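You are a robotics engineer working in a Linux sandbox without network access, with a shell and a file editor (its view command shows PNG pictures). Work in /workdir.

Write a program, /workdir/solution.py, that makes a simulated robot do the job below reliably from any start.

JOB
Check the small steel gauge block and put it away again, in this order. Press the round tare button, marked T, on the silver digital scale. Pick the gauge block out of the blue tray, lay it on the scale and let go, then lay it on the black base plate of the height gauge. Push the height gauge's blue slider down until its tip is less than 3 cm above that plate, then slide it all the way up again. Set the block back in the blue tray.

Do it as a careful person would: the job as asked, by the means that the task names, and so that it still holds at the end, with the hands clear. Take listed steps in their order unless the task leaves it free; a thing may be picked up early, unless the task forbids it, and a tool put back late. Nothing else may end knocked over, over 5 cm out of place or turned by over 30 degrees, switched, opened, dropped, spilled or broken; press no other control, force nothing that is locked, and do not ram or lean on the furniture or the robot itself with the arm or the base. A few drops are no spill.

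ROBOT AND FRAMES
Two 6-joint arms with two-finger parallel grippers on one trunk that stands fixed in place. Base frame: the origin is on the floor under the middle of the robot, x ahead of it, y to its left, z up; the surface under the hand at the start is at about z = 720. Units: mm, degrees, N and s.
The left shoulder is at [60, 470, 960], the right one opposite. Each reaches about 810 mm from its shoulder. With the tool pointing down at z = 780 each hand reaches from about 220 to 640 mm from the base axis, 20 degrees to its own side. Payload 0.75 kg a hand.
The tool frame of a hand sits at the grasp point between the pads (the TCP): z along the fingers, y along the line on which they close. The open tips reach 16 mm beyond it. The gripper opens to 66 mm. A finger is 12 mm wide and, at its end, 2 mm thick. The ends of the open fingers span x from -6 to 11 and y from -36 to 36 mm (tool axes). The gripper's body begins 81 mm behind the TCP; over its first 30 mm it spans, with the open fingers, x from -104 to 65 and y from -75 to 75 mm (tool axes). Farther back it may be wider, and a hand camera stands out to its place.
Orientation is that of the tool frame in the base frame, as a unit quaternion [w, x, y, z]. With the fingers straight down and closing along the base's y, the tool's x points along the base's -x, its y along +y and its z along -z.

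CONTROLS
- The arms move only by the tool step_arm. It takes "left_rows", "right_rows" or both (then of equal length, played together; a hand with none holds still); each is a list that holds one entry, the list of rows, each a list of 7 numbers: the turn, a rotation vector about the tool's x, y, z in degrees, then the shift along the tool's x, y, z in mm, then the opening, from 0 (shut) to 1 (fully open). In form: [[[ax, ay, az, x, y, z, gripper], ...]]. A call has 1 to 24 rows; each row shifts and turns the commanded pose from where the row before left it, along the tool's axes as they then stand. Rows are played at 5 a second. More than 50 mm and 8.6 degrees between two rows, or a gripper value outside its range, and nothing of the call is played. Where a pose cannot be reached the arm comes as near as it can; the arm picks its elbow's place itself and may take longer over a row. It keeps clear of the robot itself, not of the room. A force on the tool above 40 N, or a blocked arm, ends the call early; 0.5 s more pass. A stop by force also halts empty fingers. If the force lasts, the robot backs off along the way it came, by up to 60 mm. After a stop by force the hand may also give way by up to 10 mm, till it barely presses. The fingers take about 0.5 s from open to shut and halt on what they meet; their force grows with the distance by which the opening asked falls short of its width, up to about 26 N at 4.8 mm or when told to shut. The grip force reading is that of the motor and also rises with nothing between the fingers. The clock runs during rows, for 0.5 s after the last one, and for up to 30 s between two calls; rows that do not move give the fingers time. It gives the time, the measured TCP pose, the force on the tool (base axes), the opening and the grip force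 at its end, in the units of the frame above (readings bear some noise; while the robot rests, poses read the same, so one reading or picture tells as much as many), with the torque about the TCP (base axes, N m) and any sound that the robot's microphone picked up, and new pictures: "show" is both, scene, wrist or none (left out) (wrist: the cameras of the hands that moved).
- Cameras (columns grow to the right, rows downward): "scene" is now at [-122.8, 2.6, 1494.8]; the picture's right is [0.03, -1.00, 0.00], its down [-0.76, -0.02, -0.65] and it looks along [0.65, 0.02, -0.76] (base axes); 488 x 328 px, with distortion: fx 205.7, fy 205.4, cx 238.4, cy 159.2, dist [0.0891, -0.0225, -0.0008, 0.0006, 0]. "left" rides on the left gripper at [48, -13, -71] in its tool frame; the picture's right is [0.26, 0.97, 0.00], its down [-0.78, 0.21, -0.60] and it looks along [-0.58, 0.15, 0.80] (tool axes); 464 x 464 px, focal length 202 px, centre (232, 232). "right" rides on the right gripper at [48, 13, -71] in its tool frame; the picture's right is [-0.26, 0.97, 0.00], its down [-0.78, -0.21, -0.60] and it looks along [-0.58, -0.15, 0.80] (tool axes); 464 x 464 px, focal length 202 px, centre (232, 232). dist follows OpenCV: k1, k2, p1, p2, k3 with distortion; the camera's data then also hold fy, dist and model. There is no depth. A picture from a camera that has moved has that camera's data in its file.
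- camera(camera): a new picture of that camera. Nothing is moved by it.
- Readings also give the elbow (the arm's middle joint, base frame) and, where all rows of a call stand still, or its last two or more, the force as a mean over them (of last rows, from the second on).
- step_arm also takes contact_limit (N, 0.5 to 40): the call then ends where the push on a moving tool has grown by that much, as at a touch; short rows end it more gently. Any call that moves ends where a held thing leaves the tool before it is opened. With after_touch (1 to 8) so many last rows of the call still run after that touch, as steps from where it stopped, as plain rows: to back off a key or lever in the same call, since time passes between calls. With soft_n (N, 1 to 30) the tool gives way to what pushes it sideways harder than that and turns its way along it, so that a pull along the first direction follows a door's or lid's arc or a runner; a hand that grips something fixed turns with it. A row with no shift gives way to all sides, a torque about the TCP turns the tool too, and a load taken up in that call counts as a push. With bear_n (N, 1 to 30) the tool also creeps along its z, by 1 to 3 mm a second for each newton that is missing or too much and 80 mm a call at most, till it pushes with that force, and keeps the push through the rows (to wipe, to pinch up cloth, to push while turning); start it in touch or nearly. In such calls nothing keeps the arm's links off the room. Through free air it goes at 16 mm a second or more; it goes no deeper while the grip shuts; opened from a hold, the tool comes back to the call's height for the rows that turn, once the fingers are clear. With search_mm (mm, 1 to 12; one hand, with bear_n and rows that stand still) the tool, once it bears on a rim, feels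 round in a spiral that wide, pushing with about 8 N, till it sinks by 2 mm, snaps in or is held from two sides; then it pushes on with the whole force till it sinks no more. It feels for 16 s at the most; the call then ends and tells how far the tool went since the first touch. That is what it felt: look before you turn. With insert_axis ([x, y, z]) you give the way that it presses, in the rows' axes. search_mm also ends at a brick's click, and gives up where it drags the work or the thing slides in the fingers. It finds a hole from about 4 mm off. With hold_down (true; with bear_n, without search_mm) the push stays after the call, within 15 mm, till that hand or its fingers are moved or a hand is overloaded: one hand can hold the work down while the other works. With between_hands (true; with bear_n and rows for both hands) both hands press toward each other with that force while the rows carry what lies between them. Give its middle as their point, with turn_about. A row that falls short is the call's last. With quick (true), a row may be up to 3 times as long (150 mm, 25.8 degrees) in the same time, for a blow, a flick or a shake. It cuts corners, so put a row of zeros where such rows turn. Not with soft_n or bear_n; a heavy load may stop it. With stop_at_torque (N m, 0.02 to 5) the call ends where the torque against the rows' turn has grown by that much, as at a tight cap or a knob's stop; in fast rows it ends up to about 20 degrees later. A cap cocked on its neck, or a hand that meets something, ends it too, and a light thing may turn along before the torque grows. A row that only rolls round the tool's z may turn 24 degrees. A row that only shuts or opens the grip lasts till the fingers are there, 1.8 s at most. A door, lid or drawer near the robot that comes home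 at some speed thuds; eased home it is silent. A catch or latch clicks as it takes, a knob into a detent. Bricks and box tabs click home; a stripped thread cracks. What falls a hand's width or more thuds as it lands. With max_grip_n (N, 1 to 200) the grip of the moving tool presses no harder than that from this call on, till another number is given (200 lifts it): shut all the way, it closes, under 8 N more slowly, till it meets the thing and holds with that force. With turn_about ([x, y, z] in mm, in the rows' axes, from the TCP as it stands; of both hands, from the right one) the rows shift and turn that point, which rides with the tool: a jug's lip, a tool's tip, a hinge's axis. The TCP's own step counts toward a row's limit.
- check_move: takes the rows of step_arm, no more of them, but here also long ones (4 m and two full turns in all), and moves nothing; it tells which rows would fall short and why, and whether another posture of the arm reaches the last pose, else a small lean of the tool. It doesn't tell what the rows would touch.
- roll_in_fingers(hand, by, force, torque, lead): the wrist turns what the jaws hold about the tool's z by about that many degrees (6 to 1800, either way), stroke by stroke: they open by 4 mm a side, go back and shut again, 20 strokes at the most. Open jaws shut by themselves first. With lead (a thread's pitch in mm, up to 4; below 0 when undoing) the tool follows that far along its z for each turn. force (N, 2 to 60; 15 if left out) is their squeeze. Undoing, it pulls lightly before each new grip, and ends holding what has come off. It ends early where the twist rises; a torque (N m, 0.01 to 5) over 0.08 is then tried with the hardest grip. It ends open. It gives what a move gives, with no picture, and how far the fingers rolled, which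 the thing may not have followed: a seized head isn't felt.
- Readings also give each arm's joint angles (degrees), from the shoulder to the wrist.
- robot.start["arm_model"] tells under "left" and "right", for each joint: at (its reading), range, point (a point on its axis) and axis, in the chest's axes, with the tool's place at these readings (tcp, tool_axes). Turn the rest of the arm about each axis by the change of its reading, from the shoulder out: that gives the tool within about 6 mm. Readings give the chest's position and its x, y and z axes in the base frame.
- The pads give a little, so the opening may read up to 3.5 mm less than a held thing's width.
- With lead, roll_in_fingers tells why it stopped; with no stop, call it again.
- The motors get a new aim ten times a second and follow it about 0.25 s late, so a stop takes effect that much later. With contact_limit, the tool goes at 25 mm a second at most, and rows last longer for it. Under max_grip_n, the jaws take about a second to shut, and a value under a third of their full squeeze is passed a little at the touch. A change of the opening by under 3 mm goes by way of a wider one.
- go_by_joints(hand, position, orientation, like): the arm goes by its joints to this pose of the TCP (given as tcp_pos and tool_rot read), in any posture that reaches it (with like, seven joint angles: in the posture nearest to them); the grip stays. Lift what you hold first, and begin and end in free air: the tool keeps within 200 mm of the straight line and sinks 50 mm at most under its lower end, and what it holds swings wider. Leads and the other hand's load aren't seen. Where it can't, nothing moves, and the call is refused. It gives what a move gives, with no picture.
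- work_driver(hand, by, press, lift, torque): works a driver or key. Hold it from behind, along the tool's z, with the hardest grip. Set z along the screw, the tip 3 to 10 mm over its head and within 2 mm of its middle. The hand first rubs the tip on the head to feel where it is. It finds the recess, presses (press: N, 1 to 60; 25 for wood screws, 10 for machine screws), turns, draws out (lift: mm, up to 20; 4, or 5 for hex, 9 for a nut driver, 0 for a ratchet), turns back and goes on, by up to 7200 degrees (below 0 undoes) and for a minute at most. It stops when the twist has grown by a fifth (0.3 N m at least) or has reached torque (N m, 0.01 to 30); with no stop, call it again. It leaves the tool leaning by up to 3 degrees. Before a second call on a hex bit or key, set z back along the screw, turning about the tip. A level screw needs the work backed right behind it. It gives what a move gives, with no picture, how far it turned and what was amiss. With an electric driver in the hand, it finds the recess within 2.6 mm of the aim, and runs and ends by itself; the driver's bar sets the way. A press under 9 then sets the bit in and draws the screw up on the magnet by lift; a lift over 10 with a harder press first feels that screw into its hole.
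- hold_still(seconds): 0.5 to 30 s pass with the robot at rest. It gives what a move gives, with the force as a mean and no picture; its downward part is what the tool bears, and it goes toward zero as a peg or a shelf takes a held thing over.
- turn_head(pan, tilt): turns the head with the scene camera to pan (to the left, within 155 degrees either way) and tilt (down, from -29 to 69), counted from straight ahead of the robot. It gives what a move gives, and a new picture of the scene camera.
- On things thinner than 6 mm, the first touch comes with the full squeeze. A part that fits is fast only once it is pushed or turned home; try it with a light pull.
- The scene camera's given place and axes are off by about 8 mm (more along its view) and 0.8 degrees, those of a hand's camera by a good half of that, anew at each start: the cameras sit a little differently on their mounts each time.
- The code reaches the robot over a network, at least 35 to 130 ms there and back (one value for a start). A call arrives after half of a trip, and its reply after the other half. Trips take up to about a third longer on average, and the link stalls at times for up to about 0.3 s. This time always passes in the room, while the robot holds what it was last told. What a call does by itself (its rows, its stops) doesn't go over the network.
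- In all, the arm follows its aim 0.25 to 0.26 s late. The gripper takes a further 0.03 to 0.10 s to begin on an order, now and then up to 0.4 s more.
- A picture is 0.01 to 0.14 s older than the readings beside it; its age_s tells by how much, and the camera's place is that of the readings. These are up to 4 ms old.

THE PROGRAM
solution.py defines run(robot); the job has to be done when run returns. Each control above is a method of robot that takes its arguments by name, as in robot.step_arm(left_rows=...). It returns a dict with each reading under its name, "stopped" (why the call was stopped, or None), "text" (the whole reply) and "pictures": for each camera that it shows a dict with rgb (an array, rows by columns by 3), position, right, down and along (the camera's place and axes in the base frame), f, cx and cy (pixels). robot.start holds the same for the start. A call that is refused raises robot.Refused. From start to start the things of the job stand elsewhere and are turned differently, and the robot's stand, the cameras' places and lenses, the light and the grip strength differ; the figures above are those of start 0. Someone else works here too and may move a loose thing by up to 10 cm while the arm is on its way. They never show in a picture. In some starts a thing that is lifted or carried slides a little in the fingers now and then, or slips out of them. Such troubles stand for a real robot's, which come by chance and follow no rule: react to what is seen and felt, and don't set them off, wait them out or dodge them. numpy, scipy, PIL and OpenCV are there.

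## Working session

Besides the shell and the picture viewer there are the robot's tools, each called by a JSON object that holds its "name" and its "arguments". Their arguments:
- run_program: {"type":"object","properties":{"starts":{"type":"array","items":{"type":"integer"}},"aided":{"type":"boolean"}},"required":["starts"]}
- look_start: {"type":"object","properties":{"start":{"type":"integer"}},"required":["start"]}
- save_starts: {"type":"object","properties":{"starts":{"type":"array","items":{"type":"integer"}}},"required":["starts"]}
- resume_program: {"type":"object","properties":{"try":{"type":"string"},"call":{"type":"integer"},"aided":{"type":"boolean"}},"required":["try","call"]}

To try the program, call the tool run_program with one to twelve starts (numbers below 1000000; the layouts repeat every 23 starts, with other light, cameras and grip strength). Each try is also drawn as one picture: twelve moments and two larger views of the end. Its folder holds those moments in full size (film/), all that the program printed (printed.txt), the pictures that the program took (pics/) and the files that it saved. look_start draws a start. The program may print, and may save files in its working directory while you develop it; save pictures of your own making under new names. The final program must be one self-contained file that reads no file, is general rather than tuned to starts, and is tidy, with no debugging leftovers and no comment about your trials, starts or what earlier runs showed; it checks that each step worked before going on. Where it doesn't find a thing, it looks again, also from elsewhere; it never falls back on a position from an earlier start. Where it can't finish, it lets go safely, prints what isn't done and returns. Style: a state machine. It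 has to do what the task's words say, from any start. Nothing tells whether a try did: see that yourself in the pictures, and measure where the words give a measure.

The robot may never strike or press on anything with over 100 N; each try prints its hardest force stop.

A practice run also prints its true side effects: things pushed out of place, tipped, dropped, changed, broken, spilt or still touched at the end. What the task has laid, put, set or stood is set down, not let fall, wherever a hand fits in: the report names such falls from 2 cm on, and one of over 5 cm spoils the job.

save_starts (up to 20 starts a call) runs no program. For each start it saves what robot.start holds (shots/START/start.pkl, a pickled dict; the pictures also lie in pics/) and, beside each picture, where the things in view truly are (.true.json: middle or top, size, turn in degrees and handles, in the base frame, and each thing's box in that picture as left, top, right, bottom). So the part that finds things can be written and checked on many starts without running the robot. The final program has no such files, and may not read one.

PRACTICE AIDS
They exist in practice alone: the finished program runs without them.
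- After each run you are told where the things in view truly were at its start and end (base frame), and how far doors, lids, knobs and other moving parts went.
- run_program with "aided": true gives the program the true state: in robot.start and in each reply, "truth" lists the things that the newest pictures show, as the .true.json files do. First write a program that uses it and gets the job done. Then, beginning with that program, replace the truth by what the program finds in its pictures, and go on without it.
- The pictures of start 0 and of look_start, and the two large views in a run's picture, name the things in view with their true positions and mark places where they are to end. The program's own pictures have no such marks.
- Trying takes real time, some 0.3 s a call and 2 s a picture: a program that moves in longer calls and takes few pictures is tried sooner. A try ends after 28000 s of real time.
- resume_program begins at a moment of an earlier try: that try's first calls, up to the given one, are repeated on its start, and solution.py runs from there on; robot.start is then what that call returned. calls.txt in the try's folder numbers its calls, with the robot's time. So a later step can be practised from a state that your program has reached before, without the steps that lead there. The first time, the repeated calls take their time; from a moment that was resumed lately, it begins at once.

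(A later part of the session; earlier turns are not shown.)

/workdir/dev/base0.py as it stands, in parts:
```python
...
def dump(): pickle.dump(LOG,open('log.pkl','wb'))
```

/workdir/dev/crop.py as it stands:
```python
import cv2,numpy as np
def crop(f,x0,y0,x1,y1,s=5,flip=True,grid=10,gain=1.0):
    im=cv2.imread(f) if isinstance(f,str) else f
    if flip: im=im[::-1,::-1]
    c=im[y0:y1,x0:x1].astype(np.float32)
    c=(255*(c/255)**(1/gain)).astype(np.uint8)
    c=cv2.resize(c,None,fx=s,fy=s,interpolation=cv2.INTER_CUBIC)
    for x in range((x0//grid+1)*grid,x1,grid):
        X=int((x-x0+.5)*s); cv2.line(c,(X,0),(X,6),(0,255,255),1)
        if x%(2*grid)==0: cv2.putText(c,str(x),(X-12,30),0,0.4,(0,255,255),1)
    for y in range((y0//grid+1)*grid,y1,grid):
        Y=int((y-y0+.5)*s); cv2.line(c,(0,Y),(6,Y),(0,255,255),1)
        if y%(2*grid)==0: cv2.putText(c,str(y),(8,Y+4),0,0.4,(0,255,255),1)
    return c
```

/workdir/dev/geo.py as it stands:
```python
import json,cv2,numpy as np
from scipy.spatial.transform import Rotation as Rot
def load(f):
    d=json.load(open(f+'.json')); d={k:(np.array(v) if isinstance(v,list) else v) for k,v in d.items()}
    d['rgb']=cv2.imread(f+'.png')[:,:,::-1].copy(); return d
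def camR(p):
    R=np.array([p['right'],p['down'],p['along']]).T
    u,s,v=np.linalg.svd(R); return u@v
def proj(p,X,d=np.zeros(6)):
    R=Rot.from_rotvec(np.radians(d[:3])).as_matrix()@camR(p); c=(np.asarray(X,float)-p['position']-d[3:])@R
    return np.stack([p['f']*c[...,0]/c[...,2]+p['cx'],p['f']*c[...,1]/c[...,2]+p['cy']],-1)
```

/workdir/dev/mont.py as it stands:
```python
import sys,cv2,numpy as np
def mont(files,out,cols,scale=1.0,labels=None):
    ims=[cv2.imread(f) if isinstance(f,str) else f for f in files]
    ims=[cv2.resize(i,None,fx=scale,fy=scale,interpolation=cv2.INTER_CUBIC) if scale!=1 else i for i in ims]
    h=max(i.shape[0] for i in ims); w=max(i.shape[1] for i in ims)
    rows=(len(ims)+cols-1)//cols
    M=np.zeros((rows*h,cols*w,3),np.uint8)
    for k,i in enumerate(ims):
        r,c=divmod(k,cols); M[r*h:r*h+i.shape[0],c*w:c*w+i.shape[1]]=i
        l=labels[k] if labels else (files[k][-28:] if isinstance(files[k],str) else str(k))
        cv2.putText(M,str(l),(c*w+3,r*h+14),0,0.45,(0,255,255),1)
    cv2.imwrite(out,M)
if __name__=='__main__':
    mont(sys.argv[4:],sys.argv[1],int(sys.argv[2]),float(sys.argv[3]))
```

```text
truly, at the end (base frame, mm): digital scale tare button middle [250.0, -151.0, 739.0], slid to -0.0 (shut 0.0, open 2.0); gauge block middle [392.0, 39.0, 728.0], turned -135.0 degrees; digital scale pan top [363.0, -186.0, 738.0], turned -135.0 degrees; height gauge plate top [582.0, -9.0, 760.0], turned -135.0 degrees; gauge slider middle [641.0, -73.0, 908.0], slid to 1.5 (shut 0.0, open 90.0); parts tray top [392.0, 39.0, 724.0], turned -45.0 degrees; parts tray middle [392.0, 39.0, 737.0], turned -45.0 degrees; digital scale middle [350.0, -173.0, 729.0], turned -135.0 degrees; height gauge middle [601.0, -28.0, 858.0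], turned -135.0 degrees; chip brush middle [580.0, -233.0, 728.0], turned -129.0 degrees; aluminium blank middle [403.0, -375.0, 732.0], turned -132.0 degrees; milled part middle [664.0, 713.0, 946.0], turned -135.0 degrees
truly, parts that move: digital scale tare button slides from 0 (shut) to 2 (open) mm: -0 at the start, -0 to -0 on the way, -0 at the end; gauge slider slides from 0 (shut) to 90 (open) mm: 1.5 at the start, 1.5 to 1.5 on the way, 1.5 at the end
F [-6.0, -8.0, -1.5] w 66.0 None [48.8, 7.6, 0.0, 96.2, -7.7, 69.9, 51.2]
btn_mid right t 18.5 cmd [ 249.9 -151.2  831. ] err [5.1 4.3 8.3] rot [ 0.5 -0.4 -0.1] F [1.2, 2.1, 6.8] w 66.0 None [66.2, 14.3, 0.0, 118.6, -20.8, 42.2, 81.1]
btn_near right t 19.7 cmd [ 249.9 -151.2  791. ] err [3.8 5.9 8.8] rot [ 0.8 -0.3 -0. ] F [1.2, 3.9, 6.3] w 0.0 None [66.3, 19.9, 0.0, 120.0, -23.8, 35.5, 85.3]
 right t 21.6 cmd [ 249.9 -151.2  941. ] err [-1.3 -4.6 -8.7] rot [-1.5  0.5 -0.3] F [0.5, -0.2, -9.5] w 65.9 None [66.6, 3.5, 0.0, 112.2, -16.0, 60.8, 74.0]
 right t 24.6 cmd [ 330. -470. 1120.] err [-3.7 -0.9 -1.9] rot [ 0.6  0.1 -0.1] F [-10.8, 1.6, -10.6] w 65.9 None [-0.7, -16.6, 0.0, 96.4, 0.6, 100.4, -0.5]
 right t 28.0 cmd [ 360.6  -10.5 1029.6] err [ 0.2 -2.4 -1.1] rot [-0.   0.3 -0.4] F [-13.9, -24.8, -11.1] w 65.9 None [57.4, 34.4, 0.0, 45.8, -1.9, 90.4, 12.6]
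tray_far right t 29.8 cmd [403.1  44.4 886. ] err [-2.7  0.6 -0.2] rot [-0.6  0.3  0. ] F [-15.6, -24.2, -0.8] w 65.9 None [57.6, 50.9, 0.0, 43.6, -3.4, 71.7, 13.1]
tray_near right t 31.4 cmd [392.  39. 790.] err [  0.1  -1.4 -12.8] rot [-1.3  0.9 -0. ] F [9.0, 14.0, -3.3] w 49.8 None [58.9, 48.7, 0.0, 72.9, -11.7, 33.3, 22.2]
 right t 32.9 cmd [392.  39. 850.] err [ -0.9  -3.9 -24. ] rot [-2.2  1.2 -0.3] F [-1.4, -2.2, -8.3] w 19.7 None [59.0, 43.7, 0.0, 71.9, -10.5, 40.2, 20.6]
pan_far right t 35.1 cmd [ 335.6 -187.4  850. ] err [-0.1 -0.3 -5.7] rot [-0.7  1.   0.1] F [8.1, 11.0, -4.3] w 19.7 None [45.6, 9.0, 0.0, 129.5, 1.1, 14.8, -1.2]
pan_near right t 36.5 cmd [ 335.6 -187.4  790. ] err [2.3 2.1 4.8] rot [ 0.6 -0.3 -0.3] F [3.7, 2.2, 6.4] w 19.7 None [45.6, 17.7, 0.0, 131.3, 2.2, 2.4, -2.0]
 right t 39.0 cmd [392.  39. 860.] err [ 0.4 -1.7  1.9] rot [-0.2  0.  -0.2] F [-10.6, -18.2, 0.2] w 19.7 None [58.8, 39.8, 0.0, 72.5, -9.6, 41.0, 19.0]
plate_far right t 41.2 cmd [488.    6.5 855.5] err [-2.2  1.1 -0. ] rot [0.2 0.1 0.4] F [-18.1, -25.3, -0.6] w 19.7 None [54.6, 54.7, 0.0, 45.4, -23.3, 62.8, 56.8]
plate_near right t 42.6 cmd [520.3 -13.2 808.8] err [-1.2  1.7 -1.7] rot [-0.1  0.3 -0.1] F [-18.7, -23.1, 2.6] w 19.7 None [50.9, 60.3, 0.0, 43.8, -23.1, 58.1, 55.1]
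gauge_far right t 44.2 cmd [482.5  -1.2 909.9] err [  0.1  -3.1 -26.3] rot [-2.1  1.5 -0.3] F [2.1, 1.1, -8.3] w 65.5 None [54.3, 52.4, 0.0, 44.0, -22.5, 68.8, 54.6]
gauge_high right t 46.1 cmd [ 426.3  -64.5 1016.9] err [ -0.7   0.3 -18.2] rot [-1.6  1.3 -0.1] F [-2.8, -2.6, -8.4] w 65.5 None [50.6, 37.7, 0.0, 45.5, -7.1, 91.8, 44.9]
```

```bash
cd /workdir; cat > dev/data.py <<'E'
import pickle,glob,re,numpy as np
def runs(pat='runs/004_*'):
    for d in sorted(glob.glob(pat),key=lambda s:int(s.split('start')[-1].split('_')[0])):
        yield int(d.split('start')[-1].split('_')[0]),pickle.load(open(d+'/log.pkl','rb'))
def views(tag,pat='runs/004_*'):
    for n,L in runs(pat):
        for t,side,p,R,r in L:
            if t==tag: yield n,side,r
def bgr(p,flip=True):
    a=p['rgb'][:,:,::-1]
    return np.ascontiguousarray(a[::-1,::-1] if flip else a)
E
python3 - <<'E'
import sys; sys.path.insert(0,'dev')
from mont import *
from data import *
ims=[];lab=[]
for tag in ['scale_far','btn_near','tray_near','pan_near','gauge_far']:
    for n,s,r in list(views(tag))[::2]:
        ims.append(bgr(r['pictures'][s])); lab.append(f'{n} {tag}')
mont(ims,'v/a.png',6,0.7,lab)
E
```

```text
(no output)
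```

View /workdir/v/a.png

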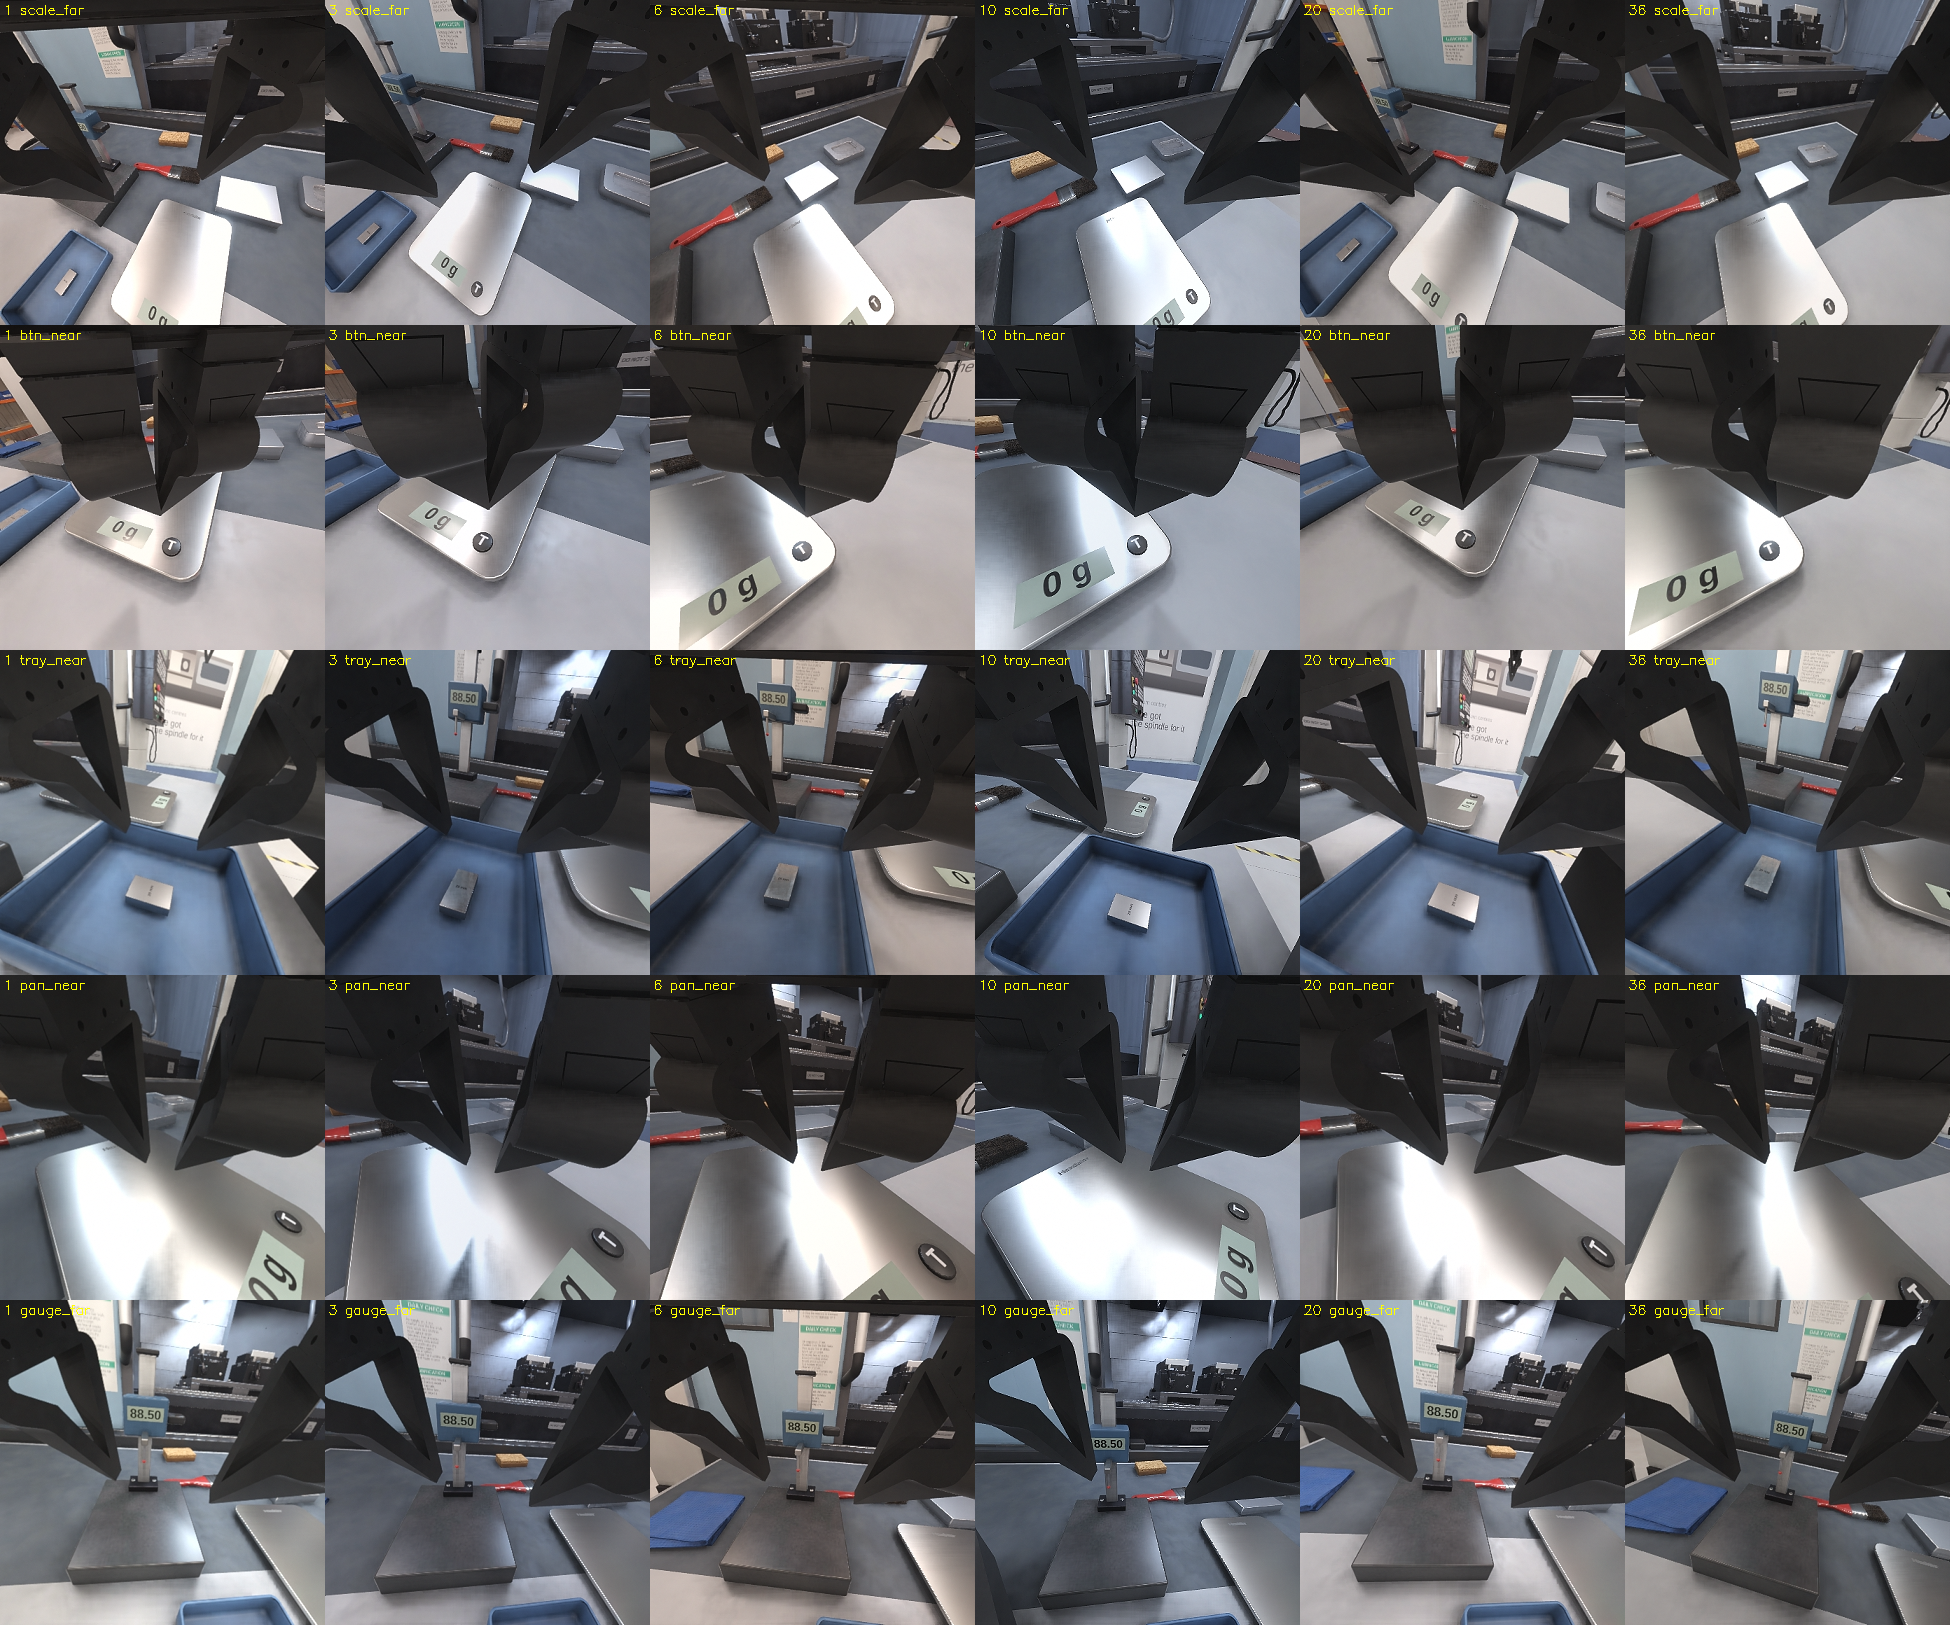

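```bash
cd /workdir; python3 - <<'E'
import sys; sys.path.insert(0,'dev')
from mont import *
from data import *
from crop import *
ims=[]
for n,L in runs():
    if n in(10,):
        for t,side,g,_,r in L:
            if t=='fing' and g in (1.0,0.33): print(g,r['right_grip_width']); ims.append(crop(bgr(r['pictures']['right']),0,0,464,320,2,False,20,2.2))
    if n in(5,):
        for t,side,g,_,r in L:
            if t=='fing' and g in (1.0,0.33): print(g,r['left_grip_width']); ims.append(crop(bgr(r['pictures']['left']),0,0,464,320,2,False,20,2.2))
mont(ims,'v/a.png',2,1)
E
```

```text
0.33 22.1
1.0 65.7
0.33 22.0
1.0 65.9
```

View /workdir/v/a.png

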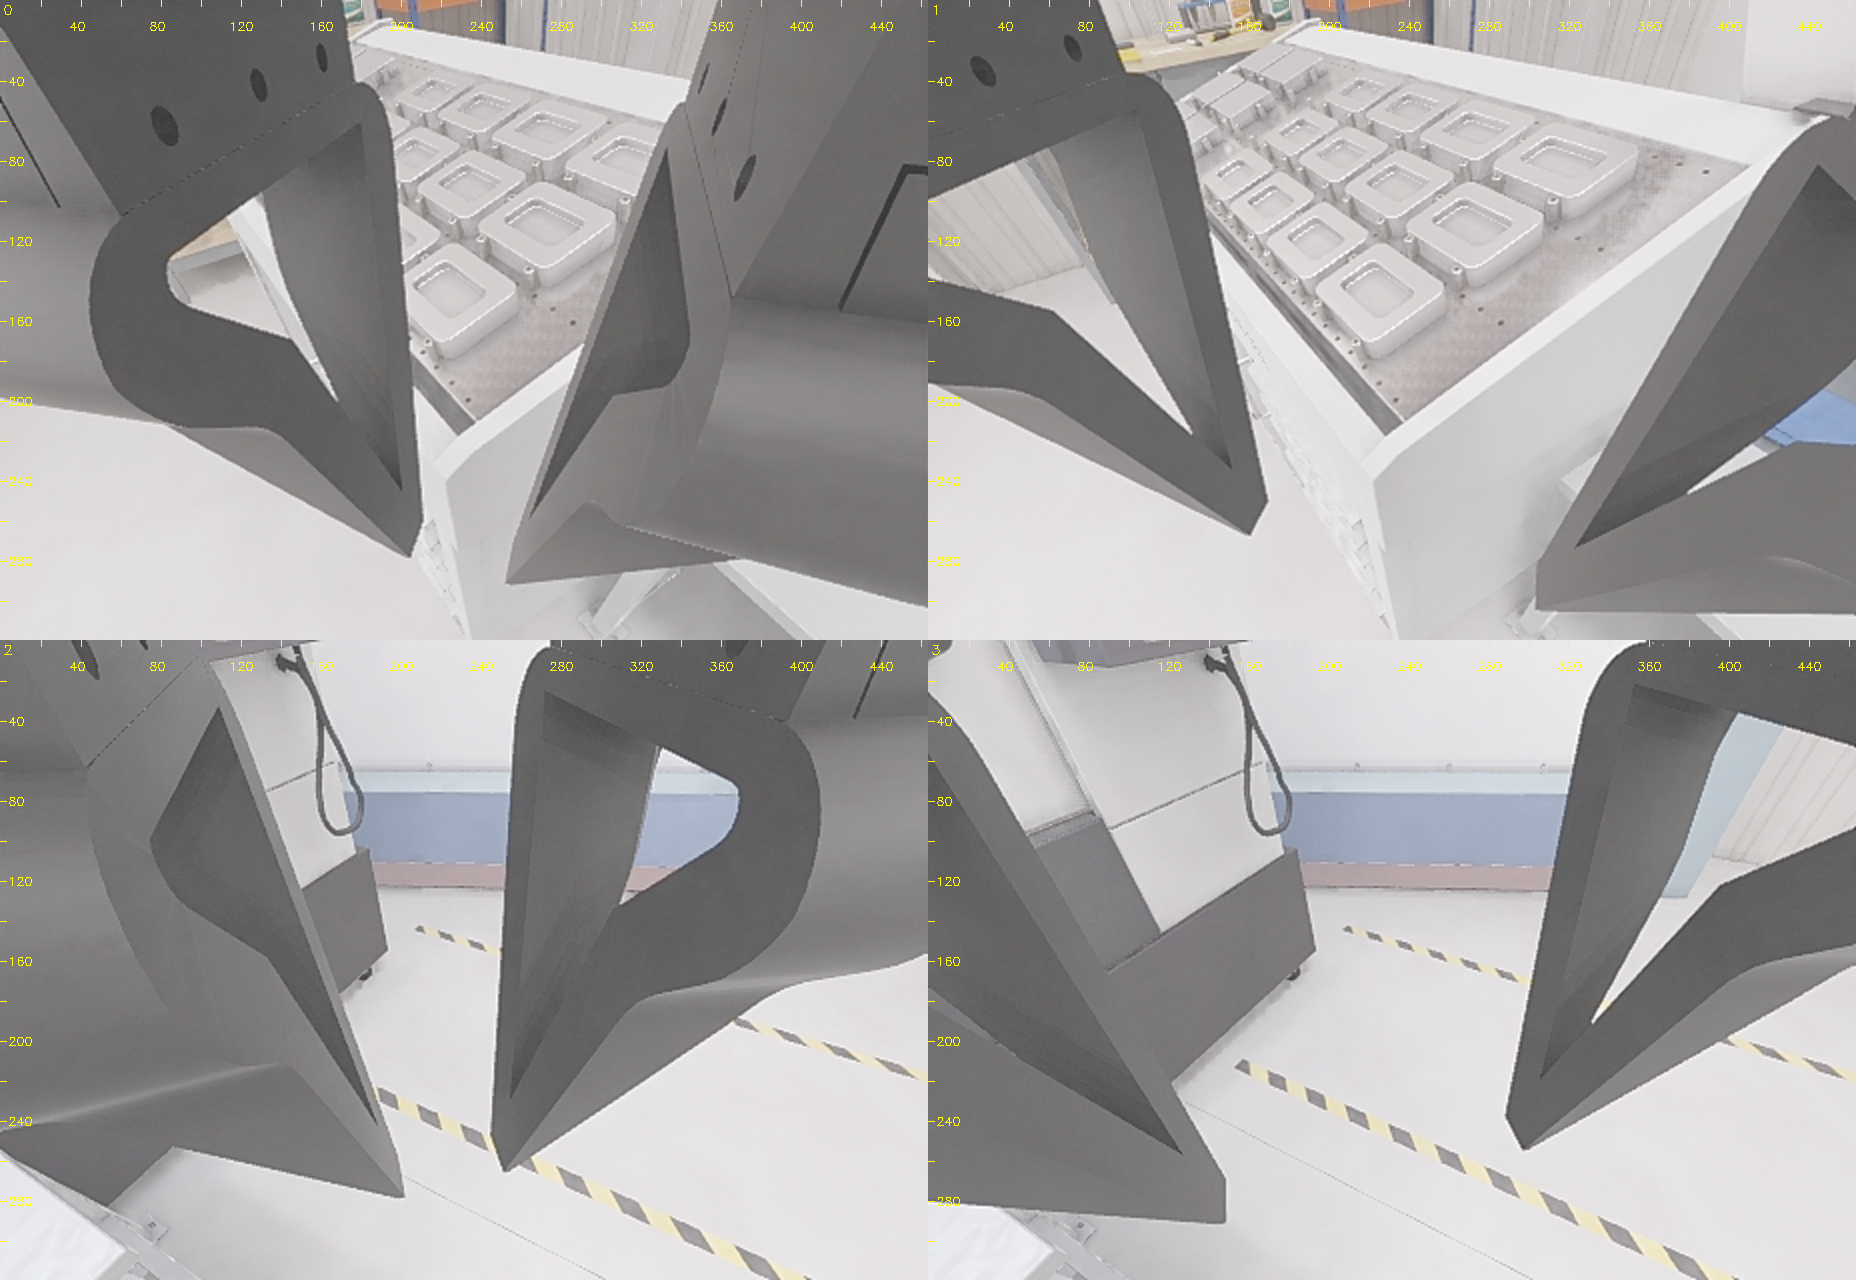

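```bash
cd /workdir; cat > dev/fing1.py <<'E'
import sys; sys.path.insert(0,'dev')
from geo import *
from data import *
from scipy.optimize import least_squares
def mount(side):
    s=1 if side=='left' else -1
    R=np.array([[.256*s,.9667,0],[-.7757,.2054*s,-.5967],[-.577,.153*s,.802]]).T
    u,_,v=np.linalg.svd(R); return u@v,np.array([48,-12.7*s,-70.7])
def pr(side,X,d):
    R,c=mount(side); R=Rot.from_rotvec(np.radians(d[:3])).as_matrix()@R
    q=(X-c-d[3:])@R; return 202*q[:,:2]/q[:,2:]+231.5
def segs(p,w):
    xa,xc,zt,xb,xd,td,y0,y1=p; out=[]
    for s in(-1,1):
        h=w/2+y0
        P0=np.array([xb,s*(h+y1),-30]);P1=np.array([xa,s*h,zt]);P2=np.array([xc,s*h,zt]);P3=np.array([xd,s*(h+td),-15])
        mid=np.array([(xa+xc)/2,s*(h+1),-10])
        out+=[(P0,P1,mid,14),(P1,P2,mid,3),(P2,P3,mid,10)]
    return out
def samples(side,p,w,d):
    U=[];N=[]
    for a,b,m,n in segs(p,w):
        t=(np.arange(n)+.5)/n; X=a+t[:,None]*(b-a); u=pr(side,X,d); e=pr(side,np.array([a,b,m]),d)
        T=(e[1]-e[0])/np.linalg.norm(e[1]-e[0]); nn=np.array([-T[1],T[0]]); nn*=np.sign(nn@(e[0]-e[2]))
        U.append(u); N.append(np.tile(nn,(n,1)))
    return np.vstack(U),np.vstack(N)
def match(L,U,N,r):
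    o=np.arange(-r,r+.1,.5); Q=(U[:,None]+o[None,:,None]*N[:,None]).astype(np.float32)
    f=lambda s: cv2.remap(L,(Q[...,0]+s*N[:,:1]).astype(np.float32),(Q[...,1]+s*N[:,1:]).astype(np.float32),cv2.INTER_LINEAR)
    ins=f(-3); g=(f(1)-f(-1))*(ins<75); k=(g*np.exp(-.5*(o/r)**2)).argmax(1); i=np.arange(len(U))
    return Q[i,k],g[i,k]>15
if __name__=='__main__':
    D=[]
    for n,L in runs():
        for side in('left','right'):
            D.append((n,side,[(r[side+'_grip_width'],cv2.GaussianBlur(r['pictures'][side]['rgb'].astype(np.float32).mean(2),(0,0),.7)) for t,_,g,_,r in L if t=='fing' and g>0.1]))
    p=np.array([-3,6,16,-14,14,8,0,0.]); ds=np.zeros((len(D),6))
    sig=np.array([.5,.5,.5,4,4,4])
    for it,r in enumerate([25,15,10,6,4,3,2,2]):
        M=[[match(L,*samples(side,p,w,ds[i]),r) for w,L in V] for i,(n,side,V) in enumerate(D)]
        def one(i,p,d):
            n,side,V=D[i]; o=[]
            for (w,L),(Q,ok) in zip(V,M[i]):
                U,N=samples(side,p,w,d); o.append(((U-Q)*N).sum(1)*ok)
            return np.r_[np.concatenate(o),d/sig*1.5]
        for k in range(4):
            H=np.zeros((8+6*len(D),)*2); b=np.zeros(len(H)); E=[]
            for i in range(len(D)):
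                x=np.r_[p,ds[i]]; r0=one(i,p,ds[i]); J=np.array([(one(i,(x+.01*e)[:8],(x+.01*e)[8:])-r0)/.01 for e in np.eye(14)]).T
                w=1/(1+(r0/(r/4+.3))**2); w[-6:]=1; ix=np.r_[:8,8+6*i:14+6*i]
                H[np.ix_(ix,ix)]+=J.T@(J*w[:,None]); b[ix]+=J.T@(w*r0); E.append(np.median(abs(r0[r0!=0])))
            H[7,7]+=100; b[7]+=100*p[7]
            dx=-np.linalg.solve(H+1e-3*np.eye(len(H)),b); p+=dx[:8]; ds+=dx[8:].reshape(-1,6)
        print(r,p.round(2),np.round(np.mean(E),2),np.round(max(E),2))
    print(ds.mean(0).round(2),ds.std(0).round(2)); print(ds.round(1)[:10])
    pickle.dump({(n,s):d for (n,s,_),d in zip(D,ds)},open('dev/mounts.pkl','wb'))
E
python3 dev/fing1.py
python3 - <<'E'
import sys; sys.path.insert(0,'dev')
from mont import *
from data import *
ims=[]
for tag,k in [('scale_far',1),('tray_near',2),('gauge_far',4)]:
    n,s,r=list(views(tag))[k]; a=bgr(r['pictures'][s]); f=np.log(cv2.GaussianBlur(a.astype(np.float32),(0,0),.8)+10)
    b,g,rr=f[...,0],f[...,1],f[...,2]
    v=lambda x:cv2.cvtColor(np.clip(128+x,0,255).astype(np.uint8),cv2.COLOR_GRAY2BGR)
    ims+=[a,v((b-rr)*160),v((g-(b+rr)/2)*700)]
mont(ims,'v/a.png',3,.9)
E
```

```text
25 [ -2.43   8.51  15.4  -14.2   15.33  12.04   1.07   2.38] 0.63 3.3
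15 [ -2.17   8.54  15.33 -13.74  15.2   11.88   1.     2.48] 0.45 1.92
10 [ -2.02   8.71  15.25 -13.44  15.26  12.08   0.96   2.37] 0.36 0.51
6 [ -2.15   8.67  15.84 -13.26  15.4   12.22   1.     2.19] 0.31 0.48
4 [ -2.25   8.6   16.61 -13.01  15.57  12.34   1.06   1.98] 0.27 0.44
3 [ -2.33   8.55  17.17 -12.77  15.67  12.51   1.11   1.8 ] 0.2 0.45
2 [ -2.51   8.44  18.12 -12.4   15.89  12.5    1.22   1.47] 0.11 0.4
2 [ -2.52   8.45  18.15 -12.37  15.9   12.54   1.22   1.45] 0.11 0.47
[-0.08 -0.02  0.02  0.    0.37 -1.3 ] [0.59 0.14 0.2  3.28 2.47 4.53]
[[ 0.4  0.   0.2  1.5  0.8 -4.5]
 [-0.4  0.1  0.4  5.  -2.9 -9.7]
 [ 0.4 -0.1 -0.1  3.4  3.3 -2.9]
 [-0.7 -0.2 -0.5 -4.5  0.9  4. ]
 [ 0.6 -0.1  0.1 -0.6 -1.6 -5.5]
 [-0.6  0.3  0.4  3.8 -1.2  0.4]
 [ 0.5 -0.2 -0.1 -5.   2.7 -1.1]
 [-0.7  0.1  0.1 -1.5  3.2  0.9]
 [ 0.5  0.  -0.1  2.  -1.4 -7.9]
 [-0.8  0.2  0.1 -0.3  1.3 -2. ]]
```

View /workdir/v/a.png

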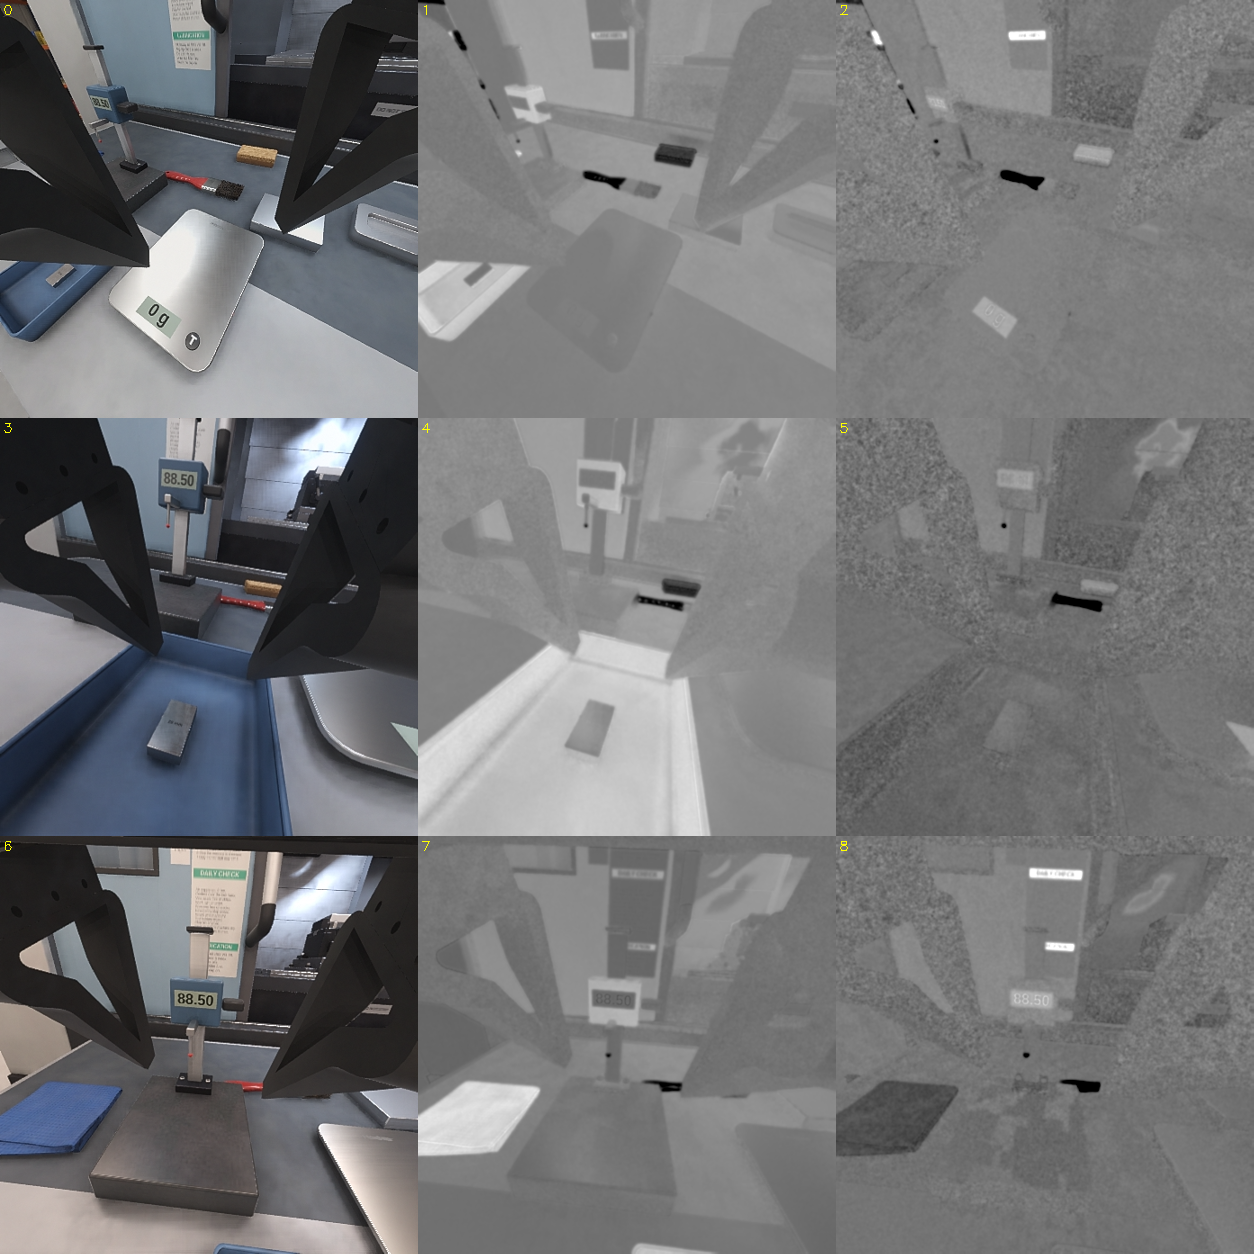

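```bash
cd /workdir; python3 - <<'E'
s=open('dev/fing1.py').read()
s=s.replace("xa,xc,zt,xb,xd,td,y0,y1=p; out=[]\n    for s in(-1,1):","out=[]\n    for s in(-1,1):\n        xa,xc,zt,xb,xd,td,y0,y1=p[:8] if s<0 else p[8:]")
s=s.replace("p=np.array([-3,6,16,-14,14,8,0,0.])","p=np.array([-2.5,8.5,16,-13,15.5,12,1,1.]*2)")
s=s.replace("(8+6*len(D),)","(16+6*len(D),)").replace("[:8],(x+.01*e)[8:]","[:16],(x+.01*e)[16:]").replace("np.eye(14)","np.eye(22)").replace("np.r_[:8,8+6*i:14+6*i]","np.r_[:16,16+6*i:22+6*i]").replace("p+=dx[:8]; ds+=dx[8:]","p+=dx[:16]; ds+=dx[16:]")
s=s.replace("H[7,7]+=100; b[7]+=100*p[7]","for j,v in((2,16),(10,16)): H[j,j]+=30; b[j]+=30*(p[j]-v)")
s=s.replace("[25,15,10,6,4,3,2,2]","[25,15,10,6,4,3,2,2,2]")
open('dev/fing1.py','w').write(s)
E
python3 dev/fing1.py | tail -14
```

```text
  16.03 -16.19  15.48  15.9   -0.29   4.26] 0.02 0.07
2 [ -0.53   9.98  15.99 -16.08  15.6   15.53   0.6    4.13  -0.5   10.
  16.04 -16.2   15.49  15.88  -0.29   4.26] 0.02 0.03
[-0.02  0.    0.02 -0.   -0.   -0.24] [0.13 0.1  0.23 3.39 2.64 4.56]
[[-0.2  0.   0.2  1.6 -0.3 -3.3]
 [-0.   0.1  0.5  5.1 -2.7 -8.9]
 [ 0.  -0.2 -0.2  3.6  2.4 -1.8]
 [ 0.  -0.  -0.4 -4.7  1.3  5.1]
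 [-0.  -0.1 -0.1 -0.6 -3.  -4.5]
 [-0.1  0.2  0.6  4.  -0.9  1.5]
 [ 0.   0.1 -0.2 -5.3  1.6 -0.4]
 [-0.   0.1  0.2 -1.5  3.5  2.1]
 [ 0.   0.1 -0.3  1.9 -2.7 -7. ]
 [-0.2  0.1  0.2 -0.2  1.7 -1.2]]
```

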